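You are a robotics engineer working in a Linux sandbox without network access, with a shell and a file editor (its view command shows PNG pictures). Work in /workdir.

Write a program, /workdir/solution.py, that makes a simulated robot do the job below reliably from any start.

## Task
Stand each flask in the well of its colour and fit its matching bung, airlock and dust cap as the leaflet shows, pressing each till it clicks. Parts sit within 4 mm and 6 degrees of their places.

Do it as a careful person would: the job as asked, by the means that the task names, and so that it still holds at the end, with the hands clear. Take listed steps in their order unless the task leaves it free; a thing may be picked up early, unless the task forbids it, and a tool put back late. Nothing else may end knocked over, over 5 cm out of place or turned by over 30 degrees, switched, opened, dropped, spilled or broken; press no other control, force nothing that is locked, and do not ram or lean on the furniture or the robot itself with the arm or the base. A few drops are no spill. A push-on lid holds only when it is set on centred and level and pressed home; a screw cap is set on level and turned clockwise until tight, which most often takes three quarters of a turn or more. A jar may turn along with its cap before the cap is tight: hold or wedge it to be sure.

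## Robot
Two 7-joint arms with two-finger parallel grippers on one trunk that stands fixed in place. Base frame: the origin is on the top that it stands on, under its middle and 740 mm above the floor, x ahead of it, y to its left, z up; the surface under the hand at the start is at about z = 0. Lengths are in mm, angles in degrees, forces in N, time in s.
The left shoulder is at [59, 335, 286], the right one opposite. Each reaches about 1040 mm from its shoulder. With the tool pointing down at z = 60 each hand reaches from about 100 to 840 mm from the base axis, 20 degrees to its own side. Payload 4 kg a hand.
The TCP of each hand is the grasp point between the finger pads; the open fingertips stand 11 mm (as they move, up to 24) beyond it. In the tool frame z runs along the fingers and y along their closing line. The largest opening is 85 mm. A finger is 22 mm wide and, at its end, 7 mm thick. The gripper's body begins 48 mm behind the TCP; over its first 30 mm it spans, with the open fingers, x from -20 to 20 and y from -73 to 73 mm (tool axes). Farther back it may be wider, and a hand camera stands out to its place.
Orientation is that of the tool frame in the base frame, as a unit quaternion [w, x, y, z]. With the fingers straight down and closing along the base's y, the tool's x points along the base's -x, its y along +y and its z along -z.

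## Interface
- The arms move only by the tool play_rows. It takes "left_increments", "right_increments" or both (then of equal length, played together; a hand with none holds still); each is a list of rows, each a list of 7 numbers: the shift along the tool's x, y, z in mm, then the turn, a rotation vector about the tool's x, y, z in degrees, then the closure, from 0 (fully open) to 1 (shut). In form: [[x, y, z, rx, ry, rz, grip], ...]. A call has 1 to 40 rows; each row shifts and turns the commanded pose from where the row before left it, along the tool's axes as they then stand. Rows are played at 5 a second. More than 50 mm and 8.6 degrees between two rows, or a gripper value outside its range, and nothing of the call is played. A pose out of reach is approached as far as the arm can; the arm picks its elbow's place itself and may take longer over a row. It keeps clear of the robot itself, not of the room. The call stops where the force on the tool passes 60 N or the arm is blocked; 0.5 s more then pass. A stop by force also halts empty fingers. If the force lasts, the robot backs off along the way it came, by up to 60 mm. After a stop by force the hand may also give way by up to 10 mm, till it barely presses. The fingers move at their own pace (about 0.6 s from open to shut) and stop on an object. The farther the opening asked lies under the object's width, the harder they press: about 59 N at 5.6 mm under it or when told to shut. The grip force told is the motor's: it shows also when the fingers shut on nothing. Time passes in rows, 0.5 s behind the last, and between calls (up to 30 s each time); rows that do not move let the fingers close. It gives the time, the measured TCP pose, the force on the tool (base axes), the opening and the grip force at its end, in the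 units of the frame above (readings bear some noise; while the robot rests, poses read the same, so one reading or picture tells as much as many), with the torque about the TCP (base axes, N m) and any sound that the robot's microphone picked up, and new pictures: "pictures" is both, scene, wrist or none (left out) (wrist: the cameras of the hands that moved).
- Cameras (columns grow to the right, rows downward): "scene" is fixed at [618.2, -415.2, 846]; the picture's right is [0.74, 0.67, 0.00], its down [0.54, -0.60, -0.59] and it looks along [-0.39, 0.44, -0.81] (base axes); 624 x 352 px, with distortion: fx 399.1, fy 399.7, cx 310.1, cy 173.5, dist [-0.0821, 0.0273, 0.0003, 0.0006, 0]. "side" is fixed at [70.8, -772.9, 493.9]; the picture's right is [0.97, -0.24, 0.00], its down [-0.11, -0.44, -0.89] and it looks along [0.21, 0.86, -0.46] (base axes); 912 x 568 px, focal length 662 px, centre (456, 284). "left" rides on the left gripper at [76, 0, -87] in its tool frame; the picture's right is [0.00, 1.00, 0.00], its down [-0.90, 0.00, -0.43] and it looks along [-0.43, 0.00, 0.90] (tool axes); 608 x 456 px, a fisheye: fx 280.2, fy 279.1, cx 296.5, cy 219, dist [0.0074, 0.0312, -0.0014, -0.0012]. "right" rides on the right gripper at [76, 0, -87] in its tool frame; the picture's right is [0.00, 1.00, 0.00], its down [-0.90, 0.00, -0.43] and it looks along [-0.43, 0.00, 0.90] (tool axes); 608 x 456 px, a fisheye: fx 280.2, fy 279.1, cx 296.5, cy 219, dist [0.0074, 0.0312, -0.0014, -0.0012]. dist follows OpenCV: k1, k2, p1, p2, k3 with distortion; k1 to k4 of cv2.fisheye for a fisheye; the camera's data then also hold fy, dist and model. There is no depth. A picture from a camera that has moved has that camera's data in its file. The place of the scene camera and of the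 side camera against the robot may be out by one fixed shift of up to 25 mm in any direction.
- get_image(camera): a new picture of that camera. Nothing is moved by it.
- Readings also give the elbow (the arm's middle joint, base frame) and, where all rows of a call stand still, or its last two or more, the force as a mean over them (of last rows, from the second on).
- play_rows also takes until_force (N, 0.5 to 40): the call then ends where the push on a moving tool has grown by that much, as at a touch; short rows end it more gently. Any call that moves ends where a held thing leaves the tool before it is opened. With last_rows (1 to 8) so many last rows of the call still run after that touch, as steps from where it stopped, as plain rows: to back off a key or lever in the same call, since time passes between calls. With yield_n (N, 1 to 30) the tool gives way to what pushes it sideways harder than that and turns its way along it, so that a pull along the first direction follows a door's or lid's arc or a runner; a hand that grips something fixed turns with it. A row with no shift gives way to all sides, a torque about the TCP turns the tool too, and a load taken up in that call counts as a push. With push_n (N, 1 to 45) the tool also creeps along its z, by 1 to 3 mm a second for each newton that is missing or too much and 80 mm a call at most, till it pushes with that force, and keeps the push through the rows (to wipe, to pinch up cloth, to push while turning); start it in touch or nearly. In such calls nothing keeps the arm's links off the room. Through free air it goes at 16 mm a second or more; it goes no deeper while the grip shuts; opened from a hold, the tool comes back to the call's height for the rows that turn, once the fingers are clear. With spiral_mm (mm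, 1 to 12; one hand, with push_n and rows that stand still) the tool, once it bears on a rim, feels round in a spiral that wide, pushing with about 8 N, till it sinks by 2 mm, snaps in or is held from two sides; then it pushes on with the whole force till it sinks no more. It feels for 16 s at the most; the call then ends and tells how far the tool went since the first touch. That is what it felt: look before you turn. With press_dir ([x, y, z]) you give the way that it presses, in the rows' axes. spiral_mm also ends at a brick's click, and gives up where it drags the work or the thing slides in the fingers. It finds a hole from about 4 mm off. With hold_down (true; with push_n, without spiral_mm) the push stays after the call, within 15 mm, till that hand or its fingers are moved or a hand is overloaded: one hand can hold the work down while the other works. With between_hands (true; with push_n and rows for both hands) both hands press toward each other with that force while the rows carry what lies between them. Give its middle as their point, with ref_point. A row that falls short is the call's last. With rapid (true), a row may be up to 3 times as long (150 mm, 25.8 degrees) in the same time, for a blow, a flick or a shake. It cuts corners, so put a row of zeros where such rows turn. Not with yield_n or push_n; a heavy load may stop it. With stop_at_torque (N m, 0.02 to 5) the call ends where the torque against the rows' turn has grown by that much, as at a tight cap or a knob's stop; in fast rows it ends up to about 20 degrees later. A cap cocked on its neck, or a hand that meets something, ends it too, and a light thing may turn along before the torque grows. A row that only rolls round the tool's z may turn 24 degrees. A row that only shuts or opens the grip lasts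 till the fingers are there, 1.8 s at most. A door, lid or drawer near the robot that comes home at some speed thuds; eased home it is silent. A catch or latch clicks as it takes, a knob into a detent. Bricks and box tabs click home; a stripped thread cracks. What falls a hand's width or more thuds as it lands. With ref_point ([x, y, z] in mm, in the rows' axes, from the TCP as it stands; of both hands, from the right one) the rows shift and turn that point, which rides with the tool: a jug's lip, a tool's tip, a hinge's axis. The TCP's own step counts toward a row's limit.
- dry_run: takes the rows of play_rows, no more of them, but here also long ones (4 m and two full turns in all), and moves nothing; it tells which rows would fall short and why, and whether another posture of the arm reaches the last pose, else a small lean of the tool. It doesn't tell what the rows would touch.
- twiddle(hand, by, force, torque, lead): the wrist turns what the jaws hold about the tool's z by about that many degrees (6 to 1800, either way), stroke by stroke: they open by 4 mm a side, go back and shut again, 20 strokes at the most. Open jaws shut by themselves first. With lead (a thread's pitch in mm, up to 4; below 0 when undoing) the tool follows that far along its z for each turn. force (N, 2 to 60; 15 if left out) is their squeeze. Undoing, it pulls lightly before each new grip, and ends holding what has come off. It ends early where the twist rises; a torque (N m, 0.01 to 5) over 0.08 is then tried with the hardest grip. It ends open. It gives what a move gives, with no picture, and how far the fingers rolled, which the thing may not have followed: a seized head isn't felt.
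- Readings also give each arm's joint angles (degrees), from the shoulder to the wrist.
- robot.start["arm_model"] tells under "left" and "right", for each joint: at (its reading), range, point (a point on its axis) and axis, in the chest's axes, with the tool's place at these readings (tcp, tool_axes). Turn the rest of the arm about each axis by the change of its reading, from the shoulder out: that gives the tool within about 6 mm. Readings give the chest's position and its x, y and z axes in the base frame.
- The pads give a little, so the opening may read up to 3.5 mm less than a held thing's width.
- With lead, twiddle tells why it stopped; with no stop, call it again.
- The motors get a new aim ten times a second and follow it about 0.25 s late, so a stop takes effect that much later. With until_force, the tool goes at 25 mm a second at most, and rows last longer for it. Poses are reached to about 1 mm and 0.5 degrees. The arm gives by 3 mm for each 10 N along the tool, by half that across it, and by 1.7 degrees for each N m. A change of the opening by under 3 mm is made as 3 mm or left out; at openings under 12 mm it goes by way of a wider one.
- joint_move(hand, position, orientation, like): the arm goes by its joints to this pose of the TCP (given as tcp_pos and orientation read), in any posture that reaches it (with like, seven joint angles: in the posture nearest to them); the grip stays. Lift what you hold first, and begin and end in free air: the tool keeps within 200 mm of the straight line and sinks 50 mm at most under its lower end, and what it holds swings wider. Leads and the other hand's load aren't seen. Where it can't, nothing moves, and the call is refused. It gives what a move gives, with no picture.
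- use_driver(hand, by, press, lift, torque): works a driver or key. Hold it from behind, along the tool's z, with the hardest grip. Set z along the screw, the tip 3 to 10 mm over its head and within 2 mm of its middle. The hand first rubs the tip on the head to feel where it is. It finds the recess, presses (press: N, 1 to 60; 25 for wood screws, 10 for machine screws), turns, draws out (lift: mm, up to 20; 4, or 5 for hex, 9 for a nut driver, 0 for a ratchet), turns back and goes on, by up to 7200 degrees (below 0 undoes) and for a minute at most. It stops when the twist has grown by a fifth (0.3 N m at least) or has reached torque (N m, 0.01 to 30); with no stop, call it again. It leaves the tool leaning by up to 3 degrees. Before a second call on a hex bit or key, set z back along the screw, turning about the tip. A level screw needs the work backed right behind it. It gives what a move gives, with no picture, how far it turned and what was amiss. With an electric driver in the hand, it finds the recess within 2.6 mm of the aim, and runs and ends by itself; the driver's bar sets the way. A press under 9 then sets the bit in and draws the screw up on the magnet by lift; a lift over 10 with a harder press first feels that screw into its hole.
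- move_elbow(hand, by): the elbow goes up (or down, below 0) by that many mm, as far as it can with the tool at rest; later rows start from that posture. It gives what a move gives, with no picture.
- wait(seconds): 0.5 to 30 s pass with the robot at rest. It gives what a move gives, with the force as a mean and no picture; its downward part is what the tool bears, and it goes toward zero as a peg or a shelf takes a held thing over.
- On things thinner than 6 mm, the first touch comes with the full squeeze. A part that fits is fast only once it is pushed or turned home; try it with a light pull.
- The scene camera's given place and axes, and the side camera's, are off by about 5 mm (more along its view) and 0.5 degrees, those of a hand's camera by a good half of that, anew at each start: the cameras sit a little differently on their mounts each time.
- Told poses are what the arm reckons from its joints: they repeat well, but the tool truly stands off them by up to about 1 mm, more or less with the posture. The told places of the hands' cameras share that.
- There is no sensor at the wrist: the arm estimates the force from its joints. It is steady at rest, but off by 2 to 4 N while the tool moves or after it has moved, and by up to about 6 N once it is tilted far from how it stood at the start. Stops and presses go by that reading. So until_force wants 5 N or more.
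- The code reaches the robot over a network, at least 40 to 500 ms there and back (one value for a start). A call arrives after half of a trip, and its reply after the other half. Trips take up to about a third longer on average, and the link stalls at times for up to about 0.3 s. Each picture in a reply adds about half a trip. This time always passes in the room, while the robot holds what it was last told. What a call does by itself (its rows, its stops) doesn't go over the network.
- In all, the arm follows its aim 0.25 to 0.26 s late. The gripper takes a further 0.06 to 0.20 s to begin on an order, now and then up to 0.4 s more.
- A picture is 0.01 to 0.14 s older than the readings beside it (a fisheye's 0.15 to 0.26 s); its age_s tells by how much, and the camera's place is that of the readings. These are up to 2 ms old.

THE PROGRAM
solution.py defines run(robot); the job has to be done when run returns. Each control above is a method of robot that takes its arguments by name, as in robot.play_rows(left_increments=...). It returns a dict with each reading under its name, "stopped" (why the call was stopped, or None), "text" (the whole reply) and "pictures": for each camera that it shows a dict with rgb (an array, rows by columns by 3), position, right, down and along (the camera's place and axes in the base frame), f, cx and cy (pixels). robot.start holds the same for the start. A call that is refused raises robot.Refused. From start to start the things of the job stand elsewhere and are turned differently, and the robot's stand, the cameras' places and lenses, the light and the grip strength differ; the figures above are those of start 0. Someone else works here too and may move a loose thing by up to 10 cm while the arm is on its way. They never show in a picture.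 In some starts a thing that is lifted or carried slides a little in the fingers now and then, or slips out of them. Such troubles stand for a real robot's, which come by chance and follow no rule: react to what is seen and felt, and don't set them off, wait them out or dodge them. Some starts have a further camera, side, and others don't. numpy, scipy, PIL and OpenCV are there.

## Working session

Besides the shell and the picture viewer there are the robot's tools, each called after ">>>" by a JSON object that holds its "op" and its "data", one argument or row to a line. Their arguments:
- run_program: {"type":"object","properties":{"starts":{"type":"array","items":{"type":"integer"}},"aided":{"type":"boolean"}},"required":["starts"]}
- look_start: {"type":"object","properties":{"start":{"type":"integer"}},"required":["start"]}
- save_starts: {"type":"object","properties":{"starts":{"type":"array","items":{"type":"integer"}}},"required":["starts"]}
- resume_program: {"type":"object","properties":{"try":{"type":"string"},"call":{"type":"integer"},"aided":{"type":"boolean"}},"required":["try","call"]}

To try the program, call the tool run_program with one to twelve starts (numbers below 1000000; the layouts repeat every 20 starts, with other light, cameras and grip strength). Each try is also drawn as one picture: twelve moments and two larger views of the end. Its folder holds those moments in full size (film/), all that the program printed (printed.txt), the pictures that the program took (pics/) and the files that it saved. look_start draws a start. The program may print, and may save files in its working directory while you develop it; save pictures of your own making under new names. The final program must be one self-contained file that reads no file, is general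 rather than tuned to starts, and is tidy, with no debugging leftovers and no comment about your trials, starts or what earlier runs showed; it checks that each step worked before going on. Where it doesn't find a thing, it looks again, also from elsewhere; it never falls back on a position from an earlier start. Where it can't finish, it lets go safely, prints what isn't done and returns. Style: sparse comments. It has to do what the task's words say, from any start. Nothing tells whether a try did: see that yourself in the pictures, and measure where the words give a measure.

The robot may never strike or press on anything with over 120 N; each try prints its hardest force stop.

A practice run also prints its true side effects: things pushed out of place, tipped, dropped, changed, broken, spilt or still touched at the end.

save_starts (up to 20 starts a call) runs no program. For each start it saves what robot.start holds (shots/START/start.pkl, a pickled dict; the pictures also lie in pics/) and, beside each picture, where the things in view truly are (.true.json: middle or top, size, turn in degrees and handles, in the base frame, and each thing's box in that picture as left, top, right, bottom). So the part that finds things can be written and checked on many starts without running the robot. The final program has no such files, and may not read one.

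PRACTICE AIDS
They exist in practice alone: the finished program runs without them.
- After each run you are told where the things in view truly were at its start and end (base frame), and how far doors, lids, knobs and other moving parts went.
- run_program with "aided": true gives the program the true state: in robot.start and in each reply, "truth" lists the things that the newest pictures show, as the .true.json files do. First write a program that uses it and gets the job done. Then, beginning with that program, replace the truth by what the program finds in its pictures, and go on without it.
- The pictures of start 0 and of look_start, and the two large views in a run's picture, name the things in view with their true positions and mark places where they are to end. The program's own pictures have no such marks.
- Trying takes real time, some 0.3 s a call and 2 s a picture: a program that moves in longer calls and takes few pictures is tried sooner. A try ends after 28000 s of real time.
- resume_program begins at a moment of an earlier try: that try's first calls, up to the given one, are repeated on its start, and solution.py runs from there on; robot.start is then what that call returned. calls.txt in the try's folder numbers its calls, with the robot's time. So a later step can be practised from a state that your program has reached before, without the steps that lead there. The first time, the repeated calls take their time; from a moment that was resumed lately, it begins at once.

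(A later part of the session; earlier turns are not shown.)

>>> {"op": "run_program", "data": {
  "starts": [20,23,24,25,26,27,28,29,30],
  "aided": true
}}

```text
start 20: the program ran to its end; ended at 82 s after 27 calls; force stops 0; side effects: none; picture: runs/008_start20/film.png
truly, at the start (base frame, mm): slate flask stand middle [367.0, 50.0, 27.0], turned 88.0 degrees; ginger flask middle [424.0, 335.0, 70.0], turned 53.0 degrees; nettle flask middle [260.0, 230.0, 70.0], turned 38.0 degrees; bramble flask middle [408.0, 249.0, 70.0], turned 92.0 degrees; rubber bung middle [158.0, -13.0, 14.0], turned 66.0 degrees; airlock middle [428.0, -125.0, 24.0], turned -29.0 degrees; dust cap middle [257.0, 39.0, 16.0], turned -126.0 degrees; rubber bung middle [210.0, 306.0, 23.0], turned 119.0 degrees; airlock middle [296.0, -354.0, 15.0], turned -90.0 degrees; dust cap middle [245.0, -206.0, 16.0], turned -176.0 degrees; rubber bung middle [190.0, -188.0, 23.0], turned 119.0 degrees; airlock middle [363.0, -269.0, 15.0], turned 172.0 degrees; dust cap middle [81.0, -33.0, 7.0], turned 98.0 degrees; airlock leaflet middle [617.0, 62.0, 133.0], turned -85.0 degrees; airlock parts board middle [305.0, 60.0, 13.0], turned -90.0 degrees
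truly, at the end (base frame, mm): slate flask stand middle [367.0, 50.0, 27.0], turned 88.0 degrees; ginger flask middle [424.0, 335.0, 70.0], turned 53.0 degrees; nettle flask middle [260.0, 230.0, 70.0], turned 38.0 degrees; bramble flask middle [408.0, 249.0, 70.0], turned 92.0 degrees; rubber bung middle [158.0, -13.0, 14.0], turned 66.0 degrees; airlock middle [428.0, -125.0, 24.0], turned -29.0 degrees; dust cap middle [257.0, 39.0, 16.0], turned -126.0 degrees; rubber bung middle [210.0, 306.0, 23.0], turned 119.0 degrees; airlock middle [296.0, -354.0, 15.0], turned -90.0 degrees; dust cap middle [245.0, -206.0, 16.0], turned -176.0 degrees; rubber bung middle [190.0, -188.0, 23.0], turned 119.0 degrees; airlock middle [363.0, -269.0, 15.0], turned 172.0 degrees; dust cap middle [81.0, -33.0, 7.0], turned 98.0 degrees; airlock parts board middle [305.0, 60.0, 13.0], turned -90.0 degrees; airlock leaflet middle [617.0, 62.0, 133.0], turned -85.0 degrees

start 23: the program crashed; ended at 10 s after 4 calls; force stops 0; side effects: wall hall is still touched; picture: runs/008_start23/film.png
truly, at the start (base frame, mm): slate flask stand middle [340.0, 10.0, 27.0], turned -90.0 degrees; ginger flask middle [289.0, 315.0, 70.0], turned 134.0 degrees; nettle flask middle [86.0, 248.0, 27.0], turned 87.0 degrees; bramble flask middle [390.0, 199.0, 70.0], turned -112.0 degrees; rubber bung middle [232.0, -58.0, 23.0], turned -76.0 degrees; airlock middle [475.0, -165.0, 15.0], turned -21.0 degrees; dust cap middle [144.0, -102.0, 7.0], turned -127.0 degrees; rubber bung middle [177.0, 1.0, 23.0], turned -170.0 degrees; airlock middle [412.0, -220.0, 24.0], turned -8.0 degrees; dust cap middle [214.0, -274.0, 16.0], turned -117.0 degrees; rubber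 bung middle [256.0, 156.0, 23.0], turned -71.0 degrees; airlock middle [400.0, -294.0, 24.0], turned 84.0 degrees; dust cap middle [56.0, -193.0, 7.0], turned -179.0 degrees; airlock leaflet middle [635.0, 28.0, 133.0], turned -86.0 degrees; teal t-shirt middle [308.0, -539.0, 35.0], its own corners (two of the hem, then the upper outer ends) [[333.0, -599.0, 1.0], [286.0, -548.0, 1.0], [319.0, -433.0, 1.0], [348.0, -515.0, 1.0]], the middle of its top edge [330.0, -523.0, 77.0], 17% lying open; airlock parts board middle [305.0, 10.0, 13.0], turned -90.0 degrees
truly, at the end (base frame, mm): slate flask stand middle [340.0, 10.0, 27.0], turned -90.0 degrees; ginger flask middle [289.0, 315.0, 70.0], turned 134.0 degrees; nettle flask middle [86.0, 248.0, 27.0], turned 87.0 degrees; bramble flask middle [390.0, 199.0, 70.0], turned -112.0 degrees; rubber bung middle [232.0, -58.0, 23.0], turned -76.0 degrees; airlock middle [475.0, -165.0, 15.0], turned -21.0 degrees; dust cap middle [144.0, -102.0, 7.0], turned -127.0 degrees; rubber bung middle [177.0, 1.0, 23.0], turned -170.0 degrees; airlock middle [412.0, -220.0, 24.0], turned -8.0 degrees; dust cap middle [214.0, -274.0, 16.0], turned -117.0 degrees; rubber bung middle [256.0, 156.0, 23.0], turned -71.0 degrees; airlock middle [400.0, -294.0, 24.0], turned 84.0 degrees; dust cap middle [56.0, -193.0, 7.0], turned -179.0 degrees
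Traceback (most recent call last):
  File "solution.py", line 426, in run
    h.travel(q,solids(h)); r=robot.get_image(camera=h.name)
    ~~~~~~~~^^^^^^^^^^^^^
  File "solution.py", line 385, in travel
    self.follow(path)
    ~~~~~~~~~~~^^^^^^
  File "solution.py", line 379, in follow
    raise Setback(f"the {self.name} arm did not get there: {reply['stopped']}")
<run_path>.Setback: the right arm did not get there: None

start 24: the program ran to its end; ended at 81 s after 27 calls; force stops 0; side effects: none; picture: runs/008_start24/film.png
truly, at the start (base frame, mm): slate flask stand middle [296.0, 52.0, 27.0], turned -92.0 degrees; ginger flask middle [357.0, 358.0, 70.0], turned 36.0 degrees; nettle flask middle [192.0, 346.0, 70.0], turned -175.0 degrees; bramble flask middle [323.0, 251.0, 70.0], turned -92.0 degrees; rubber bung middle [72.0, -56.0, 14.0], turned -137.0 degrees; airlock middle [402.0, -149.0, 15.0], turned -33.0 degrees; dust cap middle [212.0, 35.0, 16.0], turned -177.0 degrees; rubber bung middle [175.0, 187.0, 23.0], turned 153.0 degrees; airlock middle [357.0, -207.0, 24.0], turned -45.0 degrees; dust cap middle [349.0, -259.0, 16.0], turned -175.0 degrees; rubber bung middle [151.0, 95.0, 23.0], turned 45.0 degrees; airlock middle [244.0, -146.0, 40.0], turned -92.0 degrees; dust cap middle [70.0, 106.0, 7.0], turned 159.0 degrees; airlock leaflet middle [562.0, 83.0, 133.0], turned -92.0 degrees; airlock parts board middle [261.0, 53.0, 13.0], turned -92.0 degrees
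truly, at the end (base frame, mm): slate flask stand middle [296.0, 52.0, 27.0], turned -92.0 degrees; ginger flask middle [357.0, 358.0, 70.0], turned 36.0 degrees; nettle flask middle [192.0, 346.0, 70.0], turned -175.0 degrees; bramble flask middle [323.0, 251.0, 70.0], turned -92.0 degrees; rubber bung middle [72.0, -56.0, 14.0], turned -137.0 degrees; airlock middle [402.0, -149.0, 15.0], turned -33.0 degrees; dust cap middle [212.0, 35.0, 16.0], turned -177.0 degrees; rubber bung middle [175.0, 187.0, 23.0], turned 153.0 degrees; airlock middle [357.0, -207.0, 24.0], turned -45.0 degrees; dust cap middle [349.0, -259.0, 16.0], turned -175.0 degrees; rubber bung middle [151.0, 95.0, 23.0], turned 45.0 degrees; airlock middle [244.0, -146.0, 40.0], turned -92.0 degrees; dust cap middle [70.0, 106.0, 7.0], turned 159.0 degrees; airlock parts board middle [261.0, 53.0, 13.0], turned -92.0 degrees; airlock leaflet middle [562.0, 83.0, 133.0], turned -92.0 degrees

start 25: the program ran to its end; ended at 95 s after 32 calls; force stops 0; side effects: none; picture: runs/008_start25/film.png
truly, at the start (base frame, mm): slate flask stand middle [340.0, 10.0, 27.0], turned -90.0 degrees; ginger flask middle [334.0, 302.0, 70.0], turned 78.0 degrees; nettle flask middle [190.0, 234.0, 70.0], turned 108.0 degrees; bramble flask middle [510.0, 156.0, 53.0], turned 93.0 degrees; rubber bung middle [224.0, -75.0, 23.0], turned -123.0 degrees; airlock middle [497.0, -107.0, 15.0], turned 30.0 degrees; dust cap middle [149.0, -39.0, 7.0], turned -44.0 degrees; rubber bung middle [238.0, 39.0, 23.0], turned -36.0 degrees; airlock middle [243.0, -303.0, 24.0], turned -43.0 degrees; dust cap middle [217.0, -240.0, 16.0], turned -90.0 degrees; rubber bung middle [161.0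, 146.0, 14.0], turned 19.0 degrees; airlock middle [209.0, -311.0, 21.0], turned -17.0 degrees; dust cap middle [135.0, -165.0, 7.0], turned 151.0 degrees; airlock leaflet middle [624.0, 114.0, 133.0], turned -98.0 degrees; teal t-shirt middle [308.0, -539.0, 35.0], its own corners (two of the hem, then the upper outer ends) [[333.0, -599.0, 1.0], [286.0, -548.0, 1.0], [319.0, -433.0, 1.0], [348.0, -515.0, 1.0]], the middle of its top edge [330.0, -523.0, 77.0], 17% lying open; airlock parts board middle [305.0, 10.0, 13.0], turned -90.0 degrees
truly, at the end (base frame, mm): slate flask stand middle [340.0, 10.0, 27.0], turned -90.0 degrees; ginger flask middle [334.0, 302.0, 70.0], turned 78.0 degrees; nettle flask middle [190.0, 234.0, 70.0], turned 108.0 degrees; bramble flask middle [510.0, 156.0, 53.0], turned 93.0 degrees; rubber bung middle [224.0, -75.0, 23.0], turned -123.0 degrees; airlock middle [497.0, -107.0, 15.0], turned 30.0 degrees; dust cap middle [149.0, -39.0, 7.0], turned -44.0 degrees; rubber bung middle [238.0, 39.0, 23.0], turned -36.0 degrees; airlock middle [243.0, -303.0, 24.0], turned -43.0 degrees; dust cap middle [217.0, -240.0, 16.0], turned -90.0 degrees; rubber bung middle [161.0, 146.0, 14.0], turned 19.0 degrees; airlock middle [209.0, -311.0, 21.0], turned -17.0 degrees; dust cap middle [135.0, -165.0, 7.0], turned 151.0 degrees; airlock parts board middle [305.0, 10.0, 13.0], turned -90.0 degrees; airlock leaflet middle [624.0, 114.0, 133.0], turned -98.0 degrees

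start 26: the program ran to its end; ended at 76 s after 27 calls; force stops 0; side effects: none; picture: runs/008_start26/film.png
truly, at the start (base frame, mm): slate flask stand middle [340.0, 10.0, 27.0], turned -90.0 degrees; ginger flask middle [231.0, 314.0, 70.0], turned 56.0 degrees; nettle flask middle [390.0, 306.0, 70.0], turned -54.0 degrees; bramble flask middle [337.0, 208.0, 70.0], turned 170.0 degrees; rubber bung middle [73.0, -210.0, 14.0], turned -156.0 degrees; airlock middle [484.0, -18.0, 15.0], turned -27.0 degrees; dust cap middle [127.0, -83.0, 7.0], turned 18.0 degrees; rubber bung middle [240.0, 185.0, 23.0], turned -54.0 degrees; airlock middle [418.0, -295.0, 24.0], turned 95.0 degrees; dust cap middle [240.0, -270.0, 16.0], turned -123.0 degrees; rubber bung middle [158.0, 59.0, 14.0], turned 31.0 degrees; airlock middle [330.0, -317.0, 15.0], turned 158.0 degrees; dust cap middle [258.0, -69.0, 16.0], turned 178.0 degrees; airlock leaflet middle [615.0, 46.0, 133.0], turned -94.0 degrees; airlock parts board middle [305.0, 10.0, 13.0], turned -90.0 degrees; teal t-shirt middle [308.0, -539.0, 35.0], its own corners (two of the hem, then the upper outer ends) [[333.0, -599.0, 1.0], [286.0, -548.0, 1.0], [319.0, -433.0, 1.0], [348.0, -515.0, 1.0]], the middle of its top edge [330.0, -523.0, 77.0], 17% lying open
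truly, at the end (base frame, mm): slate flask stand middle [340.0, 10.0, 27.0], turned -90.0 degrees; ginger flask middle [231.0, 314.0, 70.0], turned 56.0 degrees; nettle flask middle [390.0, 306.0, 70.0], turned -54.0 degrees; bramble flask middle [337.0, 208.0, 70.0], turned 170.0 degrees; rubber bung middle [73.0, -210.0, 14.0], turned -156.0 degrees; airlock middle [484.0, -18.0, 15.0], turned -27.0 degrees; dust cap middle [127.0, -83.0, 7.0], turned 18.0 degrees; rubber bung middle [240.0, 185.0, 23.0], turned -54.0 degrees; airlock middle [418.0, -295.0, 24.0], turned 95.0 degrees; dust cap middle [240.0, -270.0, 16.0], turned -123.0 degrees; rubber bung middle [158.0, 59.0, 14.0], turned 31.0 degrees; airlock middle [330.0, -317.0, 15.0], turned 158.0 degrees; dust cap middle [258.0, -69.0, 16.0], turned 178.0 degrees; airlock parts board middle [305.0, 10.0, 13.0], turned -90.0 degrees; airlock leaflet middle [615.0, 46.0, 133.0], turned -94.0 degrees

start 27: the program crashed; ended at 1 s after 1 calls; force stops 0; side effects: none; picture: runs/008_start27/film.png
truly, at the start (base frame, mm): slate flask stand middle [393.0, 31.0, 27.0], turned 86.0 degrees; ginger flask middle [268.0, 313.0, 70.0], turned -74.0 degrees; nettle flask middle [196.0, 215.0, 70.0], turned -35.0 degrees; bramble flask middle [411.0, 227.0, 70.0], turned -80.0 degrees; rubber bung middle [198.0, -36.0, 23.0], turned -171.0 degrees; airlock middle [404.0, -151.0, 24.0], turned -30.0 degrees; dust cap middle [194.0, -188.0, 16.0], turned -174.0 degrees; rubber bung middle [207.0, 63.0, 23.0], turned -50.0 degrees; airlock middle [382.0, -414.0, 15.0], turned -100.0 degrees; dust cap middle [165.0, -256.0, 13.0], turned 13.0 degrees; rubber bung middle [306.0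, 179.0, 23.0], turned 89.0 degrees; airlock middle [277.0, 49.0, 24.0], turned -142.0 degrees; dust cap middle [113.0, -115.0, 7.0], turned -81.0 degrees; airlock leaflet middle [610.0, 76.0, 133.0], turned -96.0 degrees; airlock parts board middle [312.0, 14.0, 13.0], turned -92.0 degrees; teal t-shirt middle [308.0, -539.0, 35.0], its own corners (two of the hem, then the upper outer ends) [[333.0, -599.0, 1.0], [286.0, -548.0, 1.0], [319.0, -433.0, 1.0], [348.0, -515.0, 1.0]], the middle of its top edge [330.0, -523.0, 77.0], 17% lying open
truly, at the end (base frame, mm): slate flask stand middle [393.0, 31.0, 27.0], turned 86.0 degrees; ginger flask middle [268.0, 313.0, 70.0], turned -74.0 degrees; nettle flask middle [196.0, 215.0, 70.0], turned -35.0 degrees; bramble flask middle [411.0, 227.0, 70.0], turned -80.0 degrees; rubber bung middle [198.0, -36.0, 23.0], turned -171.0 degrees; airlock middle [404.0, -151.0, 24.0], turned -30.0 degrees; dust cap middle [194.0, -188.0, 16.0], turned -174.0 degrees; rubber bung middle [207.0, 63.0, 23.0], turned -50.0 degrees; airlock middle [382.0, -414.0, 15.0], turned -100.0 degrees; dust cap middle [165.0, -256.0, 13.0], turned 13.0 degrees; rubber bung middle [306.0, 179.0, 23.0], turned 89.0 degrees; airlock middle [277.0, 49.0, 24.0], turned -142.0 degrees; dust cap middle [113.0, -115.0, 7.0], turned -81.0 degrees; airlock leaflet middle [610.0, 76.0, 133.0], turned -96.0 degrees; airlock parts board middle [312.0, 14.0, 13.0], turned -92.0 degrees; teal t-shirt middle [308.0, -539.0, 35.0], its own corners (two of the hem, then the upper outer ends) [[333.0, -599.0, 1.0], [286.0, -548.0, 1.0], [319.0, -433.0, 1.0], [348.0, -515.0, 1.0]], the middle of its top edge [330.0, -523.0, 77.0], 17% lying open
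Traceback (most recent call last):
  File "solution.py", line 407, in call
    self.reply = getattr(self.robot, control)(**arguments)
                 ~~~~~~~~~~~~~~~~~~~~~~~~~~~~^^^^^^^^^^^^^
Refused: it found no way there; nothing moved

The above exception was the direct cause of the following exception:

Traceback (most recent call last):
  File "solution.py", line 420, in run
    H[0].travel(H[0].parked(),solids(H[0]))
    ~~~~~~~~~~~^^^^^^^^^^^^^^^^^^^^^^^^^^^^
  File "solution.py", line 385, in travel
    self.follow(path)
    ~~~~~~~~~~~^^^^^^
  File "solution.py", line 376, in follow
    reply = self.link.call("joint_move", hand=self.name, position=position.tolist(), like=posture.tolist(),
  File "solution.py", line 409, in call
    raise Setback(f"{control} was refused: {refusal}") from refusal
<run_path>.Setback: joint_move was refused: it found no way there; nothing moved

start 28: the program ran to its end; ended at 78 s after 27 calls; force stops 0; side effects: none; picture: runs/008_start28/film.png
truly, at the start (base frame, mm): slate flask stand middle [340.0, 10.0, 27.0], turned -90.0 degrees; ginger flask middle [412.0, 303.0, 70.0], turned 34.0 degrees; nettle flask middle [178.0, 298.0, 70.0], turned 64.0 degrees; bramble flask middle [325.0, 199.0, 70.0], turned 83.0 degrees; rubber bung middle [106.0, -55.0, 14.0], turned -61.0 degrees; airlock middle [420.0, -48.0, 24.0], turned -83.0 degrees; dust cap middle [201.0, -215.0, 16.0], turned 114.0 degrees; rubber bung middle [149.0, 15.0, 15.0], turned -87.0 degrees; airlock middle [526.0, -230.0, 15.0], turned 178.0 degrees; dust cap middle [257.0, -304.0, 15.0], turned -158.0 degrees; rubber bung middle [224.0, 123.0, 23.0], turned -142.0 degrees; airlock middle [412.0, -282.0, 24.0],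 turned 93.0 degrees; dust cap middle [204.0, -104.0, 16.0], turned -54.0 degrees; airlock leaflet middle [597.0, 123.0, 133.0], turned -91.0 degrees; teal t-shirt middle [308.0, -539.0, 35.0], its own corners (two of the hem, then the upper outer ends) [[333.0, -599.0, 1.0], [286.0, -548.0, 1.0], [319.0, -433.0, 1.0], [348.0, -515.0, 1.0]], the middle of its top edge [330.0, -523.0, 77.0], 17% lying open; airlock parts board middle [305.0, 10.0, 13.0], turned -90.0 degrees
truly, at the end (base frame, mm): slate flask stand middle [340.0, 10.0, 27.0], turned -90.0 degrees; ginger flask middle [412.0, 303.0, 70.0], turned 34.0 degrees; nettle flask middle [178.0, 298.0, 70.0], turned 64.0 degrees; bramble flask middle [325.0, 199.0, 70.0], turned 83.0 degrees; rubber bung middle [106.0, -55.0, 14.0], turned -61.0 degrees; airlock middle [420.0, -48.0, 24.0], turned -83.0 degrees; dust cap middle [201.0, -215.0, 16.0], turned 114.0 degrees; rubber bung middle [149.0, 15.0, 15.0], turned -87.0 degrees; airlock middle [526.0, -230.0, 15.0], turned 178.0 degrees; dust cap middle [257.0, -304.0, 15.0], turned -158.0 degrees; rubber bung middle [224.0, 123.0, 23.0], turned -142.0 degrees; airlock middle [412.0, -282.0, 24.0], turned 93.0 degrees; dust cap middle [204.0, -104.0, 16.0], turned -54.0 degrees; airlock parts board middle [305.0, 10.0, 13.0], turned -90.0 degrees; airlock leaflet middle [597.0, 123.0, 133.0], turned -91.0 degrees

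start 29: the program ran to its end; ended at 78 s after 27 calls; force stops 0; side effects: none; picture: runs/008_start29/film.png
truly, at the start (base frame, mm): slate flask stand middle [352.0, 60.0, 27.0], turned -92.0 degrees; ginger flask middle [411.0, 457.0, 27.0], turned 176.0 degrees; nettle flask middle [210.0, 327.0, 70.0], turned 79.0 degrees; bramble flask middle [390.0, 262.0, 70.0], turned 9.0 degrees; rubber bung middle [121.0, -70.0, 14.0], turned -142.0 degrees; airlock middle [431.0, -123.0, 24.0], turned -11.0 degrees; dust cap middle [119.0, 15.0, 7.0], turned -16.0 degrees; rubber bung middle [269.0, 149.0, 23.0], turned 25.0 degrees; airlock middle [417.0, -209.0, 24.0], turned -138.0 degrees; dust cap middle [228.0, -232.0, 16.0], turned -47.0 degrees; rubber bung middle [165.0, 176.0, 16.0], turned 86.0 degrees; airlock middle [242.0, -170.0, 24.0], turned 154.0 degrees; dust cap middle [241.0, -33.0, 16.0], turned -135.0 degrees; airlock leaflet middle [600.0, 51.0, 133.0], turned -84.0 degrees; airlock parts board middle [317.0, 61.0, 13.0], turned -92.0 degrees
truly, at the end (base frame, mm): slate flask stand middle [352.0, 60.0, 27.0], turned -92.0 degrees; ginger flask middle [411.0, 457.0, 27.0], turned 176.0 degrees; nettle flask middle [210.0, 327.0, 70.0], turned 79.0 degrees; bramble flask middle [390.0, 262.0, 70.0], turned 9.0 degrees; rubber bung middle [121.0, -70.0, 14.0], turned -142.0 degrees; airlock middle [431.0, -123.0, 24.0], turned -11.0 degrees; dust cap middle [119.0, 15.0, 7.0], turned -16.0 degrees; rubber bung middle [269.0, 149.0, 23.0], turned 25.0 degrees; airlock middle [417.0, -209.0, 24.0], turned -138.0 degrees; dust cap middle [228.0, -232.0, 16.0], turned -47.0 degrees; rubber bung middle [165.0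, 176.0, 16.0], turned 86.0 degrees; airlock middle [242.0, -170.0, 24.0], turned 154.0 degrees; dust cap middle [241.0, -33.0, 16.0], turned -135.0 degrees; airlock parts board middle [317.0, 61.0, 13.0], turned -92.0 degrees; airlock leaflet middle [600.0, 51.0, 133.0], turned -84.0 degrees

start 30: the program ran to its end; ended at 74 s after 27 calls; force stops 0; side effects: none; picture: runs/008_start30/film.png
truly, at the start (base frame, mm): slate flask stand middle [340.0, 10.0, 27.0], turned -90.0 degrees; ginger flask middle [254.0, 399.0, 27.0], turned -6.0 degrees; nettle flask middle [238.0, 3.0, 70.0], turned -175.0 degrees; bramble flask middle [363.0, 230.0, 70.0], turned -26.0 degrees; rubber bung middle [124.0, -151.0, 14.0], turned 148.0 degrees; airlock middle [429.0, -133.0, 24.0], turned 65.0 degrees; dust cap middle [207.0, -155.0, 16.0], turned -114.0 degrees; rubber bung middle [240.0, 140.0, 23.0], turned -157.0 degrees; airlock middle [367.0, -414.0, 15.0], turned -90.0 degrees; dust cap middle [191.0, -229.0, 16.0], turned 119.0 degrees; rubber bung middle [190.0, 77.0, 23.0], turned 34.0 degrees; airlock middle [422.0, -225.0, 24.0], turned -21.0 degrees; dust cap middle [103.0, -17.0, 7.0], turned 136.0 degrees; airlock leaflet middle [613.0, -55.0, 133.0], turned -92.0 degrees; airlock parts board middle [305.0, 10.0, 13.0], turned -90.0 degrees; teal t-shirt middle [309.0, -539.0, 35.0], its own corners (two of the hem, then the upper outer ends) [[333.0, -599.0, 1.0], [286.0, -548.0, 1.0], [319.0, -433.0, 1.0], [348.0, -515.0, 1.0]], the middle of its top edge [330.0, -523.0, 77.0], 17% lying open
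truly, at the end (base frame, mm): slate flask stand middle [340.0, 10.0, 27.0], turned -90.0 degrees; ginger flask middle [254.0, 399.0, 27.0], turned -6.0 degrees; nettle flask middle [238.0, 3.0, 70.0], turned -175.0 degrees; bramble flask middle [363.0, 230.0, 70.0], turned -26.0 degrees; rubber bung middle [124.0, -151.0, 14.0], turned 148.0 degrees; airlock middle [429.0, -133.0, 24.0], turned 65.0 degrees; dust cap middle [207.0, -155.0, 16.0], turned -114.0 degrees; rubber bung middle [240.0, 140.0, 23.0], turned -157.0 degrees; airlock middle [367.0, -414.0, 15.0], turned -90.0 degrees; dust cap middle [191.0, -229.0, 16.0], turned 119.0 degrees; rubber bung middle [190.0, 77.0, 23.0], turned 34.0 degrees; airlock middle [422.0, -225.0, 24.0], turned -21.0 degrees; dust cap middle [103.0, -17.0, 7.0], turned 136.0 degrees; airlock parts board middle [305.0, 10.0, 13.0], turned -90.0 degrees; airlock leaflet middle [613.0, -55.0, 133.0], turned -92.0 degrees
```

>>> {"op": "run_program", "data": {
  "starts": [31,32,33,34,35,36,37,38,39],
  "aided": true
}}

```text
start 31: the program ran to its end; ended at 88 s after 27 calls; force stops 0; side effects: none; picture: runs/009_start31/film.png
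truly, at the start (base frame, mm): slate flask stand middle [340.0, 110.0, 27.0], turned -90.0 degrees; ginger flask middle [340.0, 407.0, 70.0], turned -161.0 degrees; nettle flask middle [231.0, 359.0, 70.0], turned 3.0 degrees; bramble flask middle [321.0, 313.0, 70.0], turned -50.0 degrees; rubber bung middle [68.0, 76.0, 14.0], turned 73.0 degrees; airlock middle [437.0, 230.0, 24.0], turned 0.0 degrees; dust cap middle [207.0, -59.0, 16.0], turned -27.0 degrees; rubber bung middle [243.0, 231.0, 23.0], turned 2.0 degrees; airlock middle [188.0, -154.0, 24.0], turned 142.0 degrees; dust cap middle [285.0, -205.0, 15.0], turned -1.0 degrees; rubber bung middle [177.0, 119.0, 23.0], turned 76.0 degrees; airlock middle [361.0, -316.0, 15.0], turned -99.0 degrees; dust cap middle [108.0, 10.0, 7.0], turned 128.0 degrees; airlock leaflet middle [608.0, 57.0, 133.0], turned -87.0 degrees; airlock parts board middle [305.0, 110.0, 13.0], turned -90.0 degrees
truly, at the end (base frame, mm): slate flask stand middle [340.0, 110.0, 27.0], turned -90.0 degrees; ginger flask middle [340.0, 407.0, 70.0], turned -161.0 degrees; nettle flask middle [231.0, 359.0, 70.0], turned 3.0 degrees; bramble flask middle [321.0, 313.0, 70.0], turned -50.0 degrees; rubber bung middle [68.0, 76.0, 14.0], turned 73.0 degrees; airlock middle [437.0, 230.0, 24.0], turned 0.0 degrees; dust cap middle [207.0, -59.0, 16.0], turned -27.0 degrees; rubber bung middle [243.0, 231.0, 23.0], turned 2.0 degrees; airlock middle [188.0, -154.0, 24.0], turned 142.0 degrees; dust cap middle [285.0, -205.0, 15.0], turned -1.0 degrees; rubber bung middle [177.0, 119.0, 23.0], turned 76.0 degrees; airlock middle [361.0, -316.0, 15.0], turned -99.0 degrees; dust cap middle [108.0, 10.0, 7.0], turned 128.0 degrees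; airlock parts board middle [305.0, 110.0, 13.0], turned -90.0 degrees; airlock leaflet middle [608.0, 57.0, 133.0], turned -87.0 degrees

start 32: the program ran to its end; ended at 82 s after 27 calls; force stops 0; side effects: none; picture: runs/009_start32/film.png
truly, at the start (base frame, mm): slate flask stand middle [340.0, 10.0, 27.0], turned -90.0 degrees; ginger flask middle [309.0, 308.0, 70.0], turned 14.0 degrees; nettle flask middle [225.0, 210.0, 70.0], turned -90.0 degrees; bramble flask middle [426.0, 202.0, 70.0], turned 109.0 degrees; rubber bung middle [135.0, -22.0, 14.0], turned 65.0 degrees; airlock middle [502.0, -146.0, 15.0], turned -158.0 degrees; dust cap middle [138.0, -147.0, 7.0], turned 155.0 degrees; rubber bung middle [194.0, 111.0, 23.0], turned 151.0 degrees; airlock middle [210.0, -249.0, 24.0], turned 171.0 degrees; dust cap middle [165.0, -239.0, 13.0], turned 70.0 degrees; rubber bung middle [208.0, 333.0, 14.0], turned -157.0 degrees; airlock middle [408.0, -235.0, 24.0], turned 175.0 degrees; dust cap middle [260.0, -123.0, 16.0], turned -99.0 degrees; airlock leaflet middle [621.0, -72.0, 133.0], turned -96.0 degrees; airlock parts board middle [305.0, 10.0, 13.0], turned -90.0 degrees; teal t-shirt middle [309.0, -539.0, 35.0], its own corners (two of the hem, then the upper outer ends) [[333.0, -599.0, 1.0], [286.0, -548.0, 1.0], [320.0, -433.0, 1.0], [348.0, -514.0, 1.0]], the middle of its top edge [330.0, -523.0, 77.0], 17% lying open
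truly, at the end (base frame, mm): slate flask stand middle [340.0, 10.0, 27.0], turned -90.0 degrees; ginger flask middle [309.0, 308.0, 70.0], turned 14.0 degrees; nettle flask middle [225.0, 210.0, 70.0], turned -90.0 degrees; bramble flask middle [426.0, 202.0, 70.0], turned 109.0 degrees; rubber bung middle [135.0, -22.0, 14.0], turned 65.0 degrees; airlock middle [502.0, -146.0, 15.0], turned -158.0 degrees; dust cap middle [138.0, -147.0, 7.0], turned 155.0 degrees; rubber bung middle [194.0, 111.0, 23.0], turned 151.0 degrees; airlock middle [210.0, -249.0, 24.0], turned 171.0 degrees; dust cap middle [165.0, -239.0, 13.0], turned 70.0 degrees; rubber bung middle [208.0, 333.0, 14.0], turned -157.0 degrees; airlock middle [408.0, -235.0, 24.0], turned 175.0 degrees; dust cap middle [260.0, -123.0, 16.0], turned -99.0 degrees; airlock parts board middle [305.0, 10.0, 13.0], turned -90.0 degrees; airlock leaflet middle [621.0, -72.0, 133.0], turned -96.0 degrees

start 33: the program ran to its end; ended at 75 s after 27 calls; force stops 0; side effects: none; picture: runs/009_start33/film.png
truly, at the start (base frame, mm): slate flask stand middle [340.0, 10.0, 27.0], turned -90.0 degrees; ginger flask middle [287.0, 312.0, 70.0], turned 45.0 degrees; nettle flask middle [93.0, 144.0, 27.0], turned -94.0 degrees; bramble flask middle [392.0, 226.0, 70.0], turned 119.0 degrees; rubber bung middle [114.0, -106.0, 14.0], turned -130.0 degrees; airlock middle [430.0, -77.0, 24.0], turned 117.0 degrees; dust cap middle [169.0, -172.0, 14.0], turned 19.0 degrees; rubber bung middle [412.0, 300.0, 23.0], turned 177.0 degrees; airlock middle [247.0, -368.0, 15.0], turned 70.0 degrees; dust cap middle [217.0, -240.0, 16.0], turned -90.0 degrees; rubber bung middle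 [208.0, 39.0, 23.0], turned 12.0 degrees; airlock middle [423.0, -282.0, 24.0], turned -110.0 degrees; dust cap middle [235.0, -34.0, 16.0], turned 50.0 degrees; airlock leaflet middle [623.0, 82.0, 133.0], turned -90.0 degrees; airlock parts board middle [305.0, 10.0, 13.0], turned -90.0 degrees; teal t-shirt middle [308.0, -539.0, 35.0], its own corners (two of the hem, then the upper outer ends) [[333.0, -599.0, 1.0], [286.0, -548.0, 1.0], [319.0, -433.0, 1.0], [348.0, -515.0, 1.0]], the middle of its top edge [330.0, -523.0, 77.0], 17% lying open
truly, at the end (base frame, mm): slate flask stand middle [340.0, 10.0, 27.0], turned -90.0 degrees; ginger flask middle [287.0, 312.0, 70.0], turned 45.0 degrees; nettle flask middle [93.0, 144.0, 27.0], turned -94.0 degrees; bramble flask middle [392.0, 226.0, 70.0], turned 119.0 degrees; rubber bung middle [114.0, -106.0, 14.0], turned -130.0 degrees; airlock middle [430.0, -77.0, 24.0], turned 117.0 degrees; dust cap middle [169.0, -172.0, 14.0], turned 19.0 degrees; airlock middle [247.0, -368.0, 15.0], turned 70.0 degrees; dust cap middle [217.0, -240.0, 16.0], turned -90.0 degrees; rubber bung middle [208.0, 39.0, 23.0], turned 12.0 degrees; airlock middle [423.0, -282.0, 24.0], turned -110.0 degrees; dust cap middle [235.0, -34.0, 16.0], turned 50.0 degrees; airlock parts board middle [305.0, 10.0, 13.0], turned -90.0 degrees; airlock leaflet middle [623.0, 82.0, 133.0], turned -90.0 degrees

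start 34: the program ran to its end; ended at 95 s after 29 calls; force stops 0; side effects: none; picture: runs/009_start34/film.png
truly, at the start (base frame, mm): slate flask stand middle [297.0, -34.0, 27.0], turned -90.0 degrees; ginger flask middle [264.0, 368.0, 27.0], turned 8.0 degrees; nettle flask middle [45.0, 136.0, 27.0], turned 86.0 degrees; bramble flask middle [349.0, 163.0, 70.0], turned -113.0 degrees; rubber bung middle [81.0, -107.0, 14.0], turned 135.0 degrees; airlock middle [365.0, -232.0, 24.0], turned -29.0 degrees; dust cap middle [205.0, -164.0, 16.0], turned -177.0 degrees; rubber bung middle [204.0, 100.0, 23.0], turned -146.0 degrees; airlock middle [204.0, -265.0, 24.0], turned 170.0 degrees; dust cap middle [233.0, -343.0, 16.0], turned -6.0 degrees; rubber bung middle [216.0, 6.0, 23.0], turned 56.0 degrees; airlock middle [376.0, -320.0, 24.0], turned -23.0 degrees; dust cap middle [31.0, -201.0, 7.0], turned 126.0 degrees; airlock leaflet middle [520.0, -122.0, 133.0], turned -93.0 degrees; teal t-shirt middle [258.0, -589.0, 35.0], its own corners (two of the hem, then the upper outer ends) [[283.0, -649.0, 1.0], [236.0, -598.0, 1.0], [269.0, -483.0, 1.0], [298.0, -565.0, 1.0]], the middle of its top edge [280.0, -573.0, 77.0], 17% lying open; airlock parts board middle [262.0, -34.0, 13.0], turned -90.0 degrees
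truly, at the end (base frame, mm): slate flask stand middle [297.0, -34.0, 27.0], turned -90.0 degrees; ginger flask middle [264.0, 368.0, 27.0], turned 8.0 degrees; nettle flask middle [45.0, 136.0, 27.0], turned 86.0 degrees; bramble flask middle [349.0, 163.0, 70.0], turned -113.0 degrees; rubber bung middle [81.0, -107.0, 14.0], turned 135.0 degrees; airlock middle [365.0, -232.0, 24.0], turned -29.0 degrees; dust cap middle [205.0, -164.0, 16.0], turned -177.0 degrees; rubber bung middle [204.0, 100.0, 23.0], turned -146.0 degrees; airlock middle [204.0, -265.0, 24.0], turned 170.0 degrees; dust cap middle [233.0, -343.0, 16.0], turned -6.0 degrees; rubber bung middle [216.0, 6.0, 23.0], turned 56.0 degrees; airlock middle [376.0, -320.0, 24.0], turned -23.0 degrees; dust cap middle [31.0, -201.0, 7.0], turned 126.0 degrees; airlock parts board middle [262.0, -34.0, 13.0], turned -90.0 degrees; airlock leaflet middle [520.0, -122.0, 133.0], turned -93.0 degrees

start 35: the program ran to its end; ended at 75 s after 27 calls; force stops 0; side effects: none; picture: runs/009_start35/film.png
truly, at the start (base frame, mm): slate flask stand middle [340.0, 10.0, 27.0], turned -90.0 degrees; ginger flask middle [356.0, 306.0, 70.0], turned -67.0 degrees; nettle flask middle [189.0, 290.0, 70.0], turned 70.0 degrees; bramble flask middle [523.0, 207.0, 27.0], turned 97.0 degrees; rubber bung middle [130.0, -56.0, 14.0], turned -166.0 degrees; airlock middle [520.0, -125.0, 15.0], turned 27.0 degrees; dust cap middle [252.0, -28.0, 16.0], turned 19.0 degrees; rubber bung middle [305.0, 214.0, 23.0], turned -88.0 degrees; airlock middle [530.0, -201.0, 15.0], turned 35.0 degrees; dust cap middle [240.0, -239.0, 16.0], turned 82.0 degrees; rubber bung middle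 [223.0, 113.0, 23.0], turned -135.0 degrees; airlock middle [313.0, -381.0, 15.0], turned 80.0 degrees; dust cap middle [82.0, -151.0, 7.0], turned -91.0 degrees; airlock parts board middle [305.0, 10.0, 13.0], turned -90.0 degrees; airlock leaflet middle [638.0, -29.0, 133.0], turned -89.0 degrees; teal t-shirt middle [308.0, -539.0, 35.0], its own corners (two of the hem, then the upper outer ends) [[333.0, -599.0, 1.0], [286.0, -548.0, 1.0], [319.0, -433.0, 1.0], [348.0, -515.0, 1.0]], the middle of its top edge [330.0, -523.0, 77.0], 17% lying open
truly, at the end (base frame, mm): slate flask stand middle [340.0, 10.0, 27.0], turned -90.0 degrees; ginger flask middle [356.0, 306.0, 70.0], turned -67.0 degrees; nettle flask middle [189.0, 290.0, 70.0], turned 70.0 degrees; bramble flask middle [523.0, 207.0, 27.0], turned 97.0 degrees; rubber bung middle [130.0, -56.0, 14.0], turned -166.0 degrees; airlock middle [520.0, -125.0, 15.0], turned 27.0 degrees; dust cap middle [252.0, -28.0, 16.0], turned 19.0 degrees; rubber bung middle [305.0, 214.0, 23.0], turned -88.0 degrees; airlock middle [530.0, -201.0, 15.0], turned 35.0 degrees; dust cap middle [240.0, -239.0, 16.0], turned 82.0 degrees; rubber bung middle [223.0, 113.0, 23.0], turned -135.0 degrees; airlock middle [313.0, -381.0, 15.0], turned 80.0 degrees; dust cap middle [82.0, -151.0, 7.0], turned -91.0 degrees; airlock parts board middle [305.0, 10.0, 13.0], turned -90.0 degrees; airlock leaflet middle [638.0, -29.0, 133.0], turned -89.0 degrees

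start 36: the program ran to its end; ended at 87 s after 28 calls; force stops 0; side effects: none; picture: runs/009_start36/film.png
truly, at the start (base frame, mm): slate flask stand middle [347.0, 10.0, 27.0], turned -86.0 degrees; ginger flask middle [189.0, 302.0, 70.0], turned -11.0 degrees; nettle flask middle [187.0, 198.0, 70.0], turned 83.0 degrees; bramble flask middle [389.0, 217.0, 70.0], turned 98.0 degrees; rubber bung middle [240.0, -111.0, 23.0], turned 128.0 degrees; airlock middle [422.0, 53.0, 24.0], turned 129.0 degrees; dust cap middle [208.0, -190.0, 16.0], turned -167.0 degrees; rubber bung middle [356.0, 303.0, 23.0], turned 79.0 degrees; airlock middle [245.0, -308.0, 24.0], turned -112.0 degrees; dust cap middle [372.0, -304.0, 15.0], turned 159.0 degrees; rubber bung middle [187.0, 10.0, 23.0], turned 3.0 degrees; airlock middle [447.0, -270.0, 24.0], turned -11.0 degrees; dust cap middle [95.0, -103.0, 7.0], turned -154.0 degrees; airlock leaflet middle [606.0, -87.0, 133.0], turned -95.0 degrees; airlock parts board middle [312.0, 8.0, 13.0], turned -86.0 degrees; teal t-shirt middle [308.0, -539.0, 35.0], its own corners (two of the hem, then the upper outer ends) [[333.0, -599.0, 1.0], [286.0, -548.0, 1.0], [319.0, -433.0, 1.0], [348.0, -515.0, 1.0]], the middle of its top edge [330.0, -523.0, 77.0], 17% lying open
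truly, at the end (base frame, mm): slate flask stand middle [347.0, 10.0, 27.0], turned -86.0 degrees; ginger flask middle [189.0, 302.0, 70.0], turned -11.0 degrees; nettle flask middle [187.0, 198.0, 70.0], turned 83.0 degrees; bramble flask middle [389.0, 217.0, 70.0], turned 98.0 degrees; rubber bung middle [240.0, -111.0, 23.0], turned 128.0 degrees; airlock middle [422.0, 53.0, 24.0], turned 129.0 degrees; dust cap middle [208.0, -190.0, 16.0], turned -167.0 degrees; rubber bung middle [356.0, 303.0, 23.0], turned 79.0 degrees; airlock middle [245.0, -308.0, 24.0], turned -112.0 degrees; dust cap middle [372.0, -304.0, 15.0], turned 159.0 degrees; rubber bung middle [187.0, 10.0, 23.0], turned 3.0 degrees; airlock middle [447.0, -270.0, 24.0], turned -11.0 degrees; dust cap middle [95.0, -103.0, 7.0], turned -154.0 degrees; airlock parts board middle [312.0, 8.0, 13.0], turned -86.0 degrees; airlock leaflet middle [606.0, -87.0, 133.0], turned -95.0 degrees

start 37: the program ran to its end; ended at 79 s after 27 calls; force stops 0; side effects: none; picture: runs/009_start37/film.png
truly, at the start (base frame, mm): slate flask stand middle [350.0, 13.0, 27.0], turned -89.0 degrees; ginger flask middle [214.0, 183.0, 70.0], turned 13.0 degrees; nettle flask middle [211.0, 276.0, 70.0], turned -133.0 degrees; bramble flask middle [422.0, 213.0, 70.0], turned 30.0 degrees; rubber bung middle [206.0, -45.0, 23.0], turned 103.0 degrees; airlock middle [392.0, -144.0, 24.0], turned 74.0 degrees; dust cap middle [116.0, -172.0, 7.0], turned -121.0 degrees; rubber bung middle [234.0, 112.0, 23.0], turned -89.0 degrees; airlock middle [384.0, -371.0, 15.0], turned 94.0 degrees; dust cap middle [179.0, -227.0, 13.0], turned 107.0 degrees; rubber bung middle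 [398.0, 349.0, 15.0], turned -2.0 degrees; airlock middle [280.0, -328.0, 15.0], turned 174.0 degrees; dust cap middle [107.0, -68.0, 7.0], turned -138.0 degrees; airlock leaflet middle [616.0, -57.0, 133.0], turned -90.0 degrees; airlock parts board middle [315.0, 13.0, 13.0], turned -89.0 degrees; teal t-shirt middle [309.0, -539.0, 35.0], its own corners (two of the hem, then the upper outer ends) [[333.0, -599.0, 1.0], [286.0, -548.0, 1.0], [320.0, -433.0, 1.0], [348.0, -514.0, 1.0]], the middle of its top edge [330.0, -523.0, 77.0], 17% lying open
truly, at the end (base frame, mm): slate flask stand middle [350.0, 13.0, 27.0], turned -89.0 degrees; ginger flask middle [214.0, 183.0, 70.0], turned 13.0 degrees; nettle flask middle [211.0, 276.0, 70.0], turned -133.0 degrees; bramble flask middle [422.0, 213.0, 70.0], turned 30.0 degrees; rubber bung middle [206.0, -45.0, 23.0], turned 103.0 degrees; airlock middle [392.0, -144.0, 24.0], turned 74.0 degrees; dust cap middle [116.0, -172.0, 7.0], turned -121.0 degrees; rubber bung middle [234.0, 112.0, 23.0], turned -89.0 degrees; airlock middle [384.0, -371.0, 15.0], turned 94.0 degrees; dust cap middle [179.0, -227.0, 13.0], turned 107.0 degrees; rubber bung middle [398.0, 349.0, 15.0], turned -2.0 degrees; airlock middle [280.0, -328.0, 15.0], turned 174.0 degrees; dust cap middle [107.0, -68.0, 7.0], turned -138.0 degrees; airlock parts board middle [315.0, 13.0, 13.0], turned -89.0 degrees; airlock leaflet middle [616.0, -57.0, 133.0], turned -90.0 degrees

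start 38: the program ran to its end; ended at 75 s after 27 calls; force stops 0; side effects: none; picture: runs/009_start38/film.png
truly, at the start (base frame, mm): slate flask stand middle [340.0, 10.0, 27.0], turned -90.0 degrees; ginger flask middle [397.0, 400.0, 28.0], turned -5.0 degrees; nettle flask middle [108.0, 78.0, 27.0], turned -78.0 degrees; bramble flask middle [360.0, 210.0, 70.0], turned -90.0 degrees; rubber bung middle [127.0, -55.0, 14.0], turned -61.0 degrees; airlock middle [434.0, -8.0, 24.0], turned 115.0 degrees; dust cap middle [222.0, -181.0, 16.0], turned 175.0 degrees; rubber bung middle [316.0, 296.0, 23.0], turned -97.0 degrees; airlock middle [375.0, -427.0, 15.0], turned -75.0 degrees; dust cap middle [440.0, -249.0, 14.0], turned 34.0 degrees; rubber bung middle [191.0, 291.0, 23.0], turned -19.0 degrees; airlock middle [198.0, -229.0, 24.0], turned 140.0 degrees; dust cap middle [248.0, -85.0, 16.0], turned 119.0 degrees; airlock leaflet middle [612.0, 39.0, 133.0], turned -98.0 degrees; airlock parts board middle [305.0, 10.0, 13.0], turned -90.0 degrees; teal t-shirt middle [308.0, -539.0, 35.0], its own corners (two of the hem, then the upper outer ends) [[333.0, -599.0, 1.0], [286.0, -548.0, 1.0], [319.0, -433.0, 1.0], [348.0, -515.0, 1.0]], the middle of its top edge [330.0, -523.0, 77.0], 17% lying open
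truly, at the end (base frame, mm): slate flask stand middle [340.0, 10.0, 27.0], turned -90.0 degrees; ginger flask middle [397.0, 400.0, 28.0], turned -5.0 degrees; nettle flask middle [108.0, 78.0, 27.0], turned -78.0 degrees; bramble flask middle [360.0, 210.0, 70.0], turned -90.0 degrees; rubber bung middle [127.0, -55.0, 14.0], turned -61.0 degrees; airlock middle [434.0, -8.0, 24.0], turned 115.0 degrees; dust cap middle [222.0, -181.0, 16.0], turned 175.0 degrees; rubber bung middle [316.0, 296.0, 23.0], turned -97.0 degrees; airlock middle [375.0, -427.0, 15.0], turned -75.0 degrees; dust cap middle [440.0, -249.0, 14.0], turned 34.0 degrees; rubber bung middle [191.0, 291.0, 23.0], turned -19.0 degrees; airlock middle [198.0, -229.0, 24.0], turned 140.0 degrees; dust cap middle [248.0, -85.0, 16.0], turned 119.0 degrees; airlock parts board middle [305.0, 10.0, 13.0], turned -90.0 degrees; airlock leaflet middle [612.0, 39.0, 133.0], turned -98.0 degrees

start 39: the program ran to its end; ended at 97 s after 27 calls; force stops 0; side effects: none; picture: runs/009_start39/film.png
truly, at the start (base frame, mm): slate flask stand middle [346.0, 121.0, 27.0], turned -91.0 degrees; ginger flask middle [254.0, 415.0, 70.0], turned -97.0 degrees; nettle flask middle [223.0, 240.0, 70.0], turned 60.0 degrees; bramble flask middle [403.0, 324.0, 70.0], turned -35.0 degrees; rubber bung middle [208.0, 68.0, 23.0], turned -101.0 degrees; airlock middle [354.0, -36.0, 37.0], turned -170.0 degrees; dust cap middle [220.0, -57.0, 16.0], turned -91.0 degrees; rubber bung middle [303.0, 325.0, 23.0], turned 100.0 degrees; airlock middle [428.0, -139.0, 24.0], turned 178.0 degrees; dust cap middle [227.0, 150.0, 16.0], turned 162.0 degrees; rubber bung middle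 [190.0, 320.0, 23.0], turned -24.0 degrees; airlock middle [353.0, -225.0, 15.0], turned -95.0 degrees; dust cap middle [106.0, 60.0, 7.0], turned 29.0 degrees; airlock leaflet middle [607.0, 62.0, 133.0], turned -93.0 degrees; airlock parts board middle [311.0, 121.0, 13.0], turned -91.0 degrees
truly, at the end (base frame, mm): slate flask stand middle [346.0, 121.0, 27.0], turned -91.0 degrees; ginger flask middle [254.0, 415.0, 70.0], turned -97.0 degrees; nettle flask middle [223.0, 240.0, 70.0], turned 60.0 degrees; bramble flask middle [403.0, 324.0, 70.0], turned -35.0 degrees; rubber bung middle [208.0, 68.0, 23.0], turned -101.0 degrees; airlock middle [354.0, -36.0, 37.0], turned -170.0 degrees; dust cap middle [220.0, -57.0, 16.0], turned -91.0 degrees; rubber bung middle [303.0, 325.0, 23.0], turned 100.0 degrees; airlock middle [428.0, -139.0, 24.0], turned 178.0 degrees; dust cap middle [227.0, 150.0, 16.0], turned 162.0 degrees; rubber bung middle [190.0, 320.0, 23.0], turned -24.0 degrees; airlock middle [353.0, -225.0, 15.0], turned -95.0 degrees; dust cap middle [106.0, 60.0, 7.0], turned 29.0 degrees; airlock parts board middle [311.0, 121.0, 13.0], turned -91.0 degrees; airlock leaflet middle [607.0, 62.0, 133.0], turned -93.0 degrees
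```

```bash
cd /workdir; ls runs; du -sh runs; df -h . | tail -1
```

```text
002_start0
003_start0
004_start0
005_start0
006_start0
007_start21
007_start22
008_start20
008_start23
008_start24
008_start25
008_start26
008_start27
008_start28
008_start29
008_start30
009_start31
009_start32
009_start33
009_start34
009_start35
009_start36
009_start37
009_start38
009_start39
481M	runs
/dev/vda        252G  2.0G   80G   3% /
```

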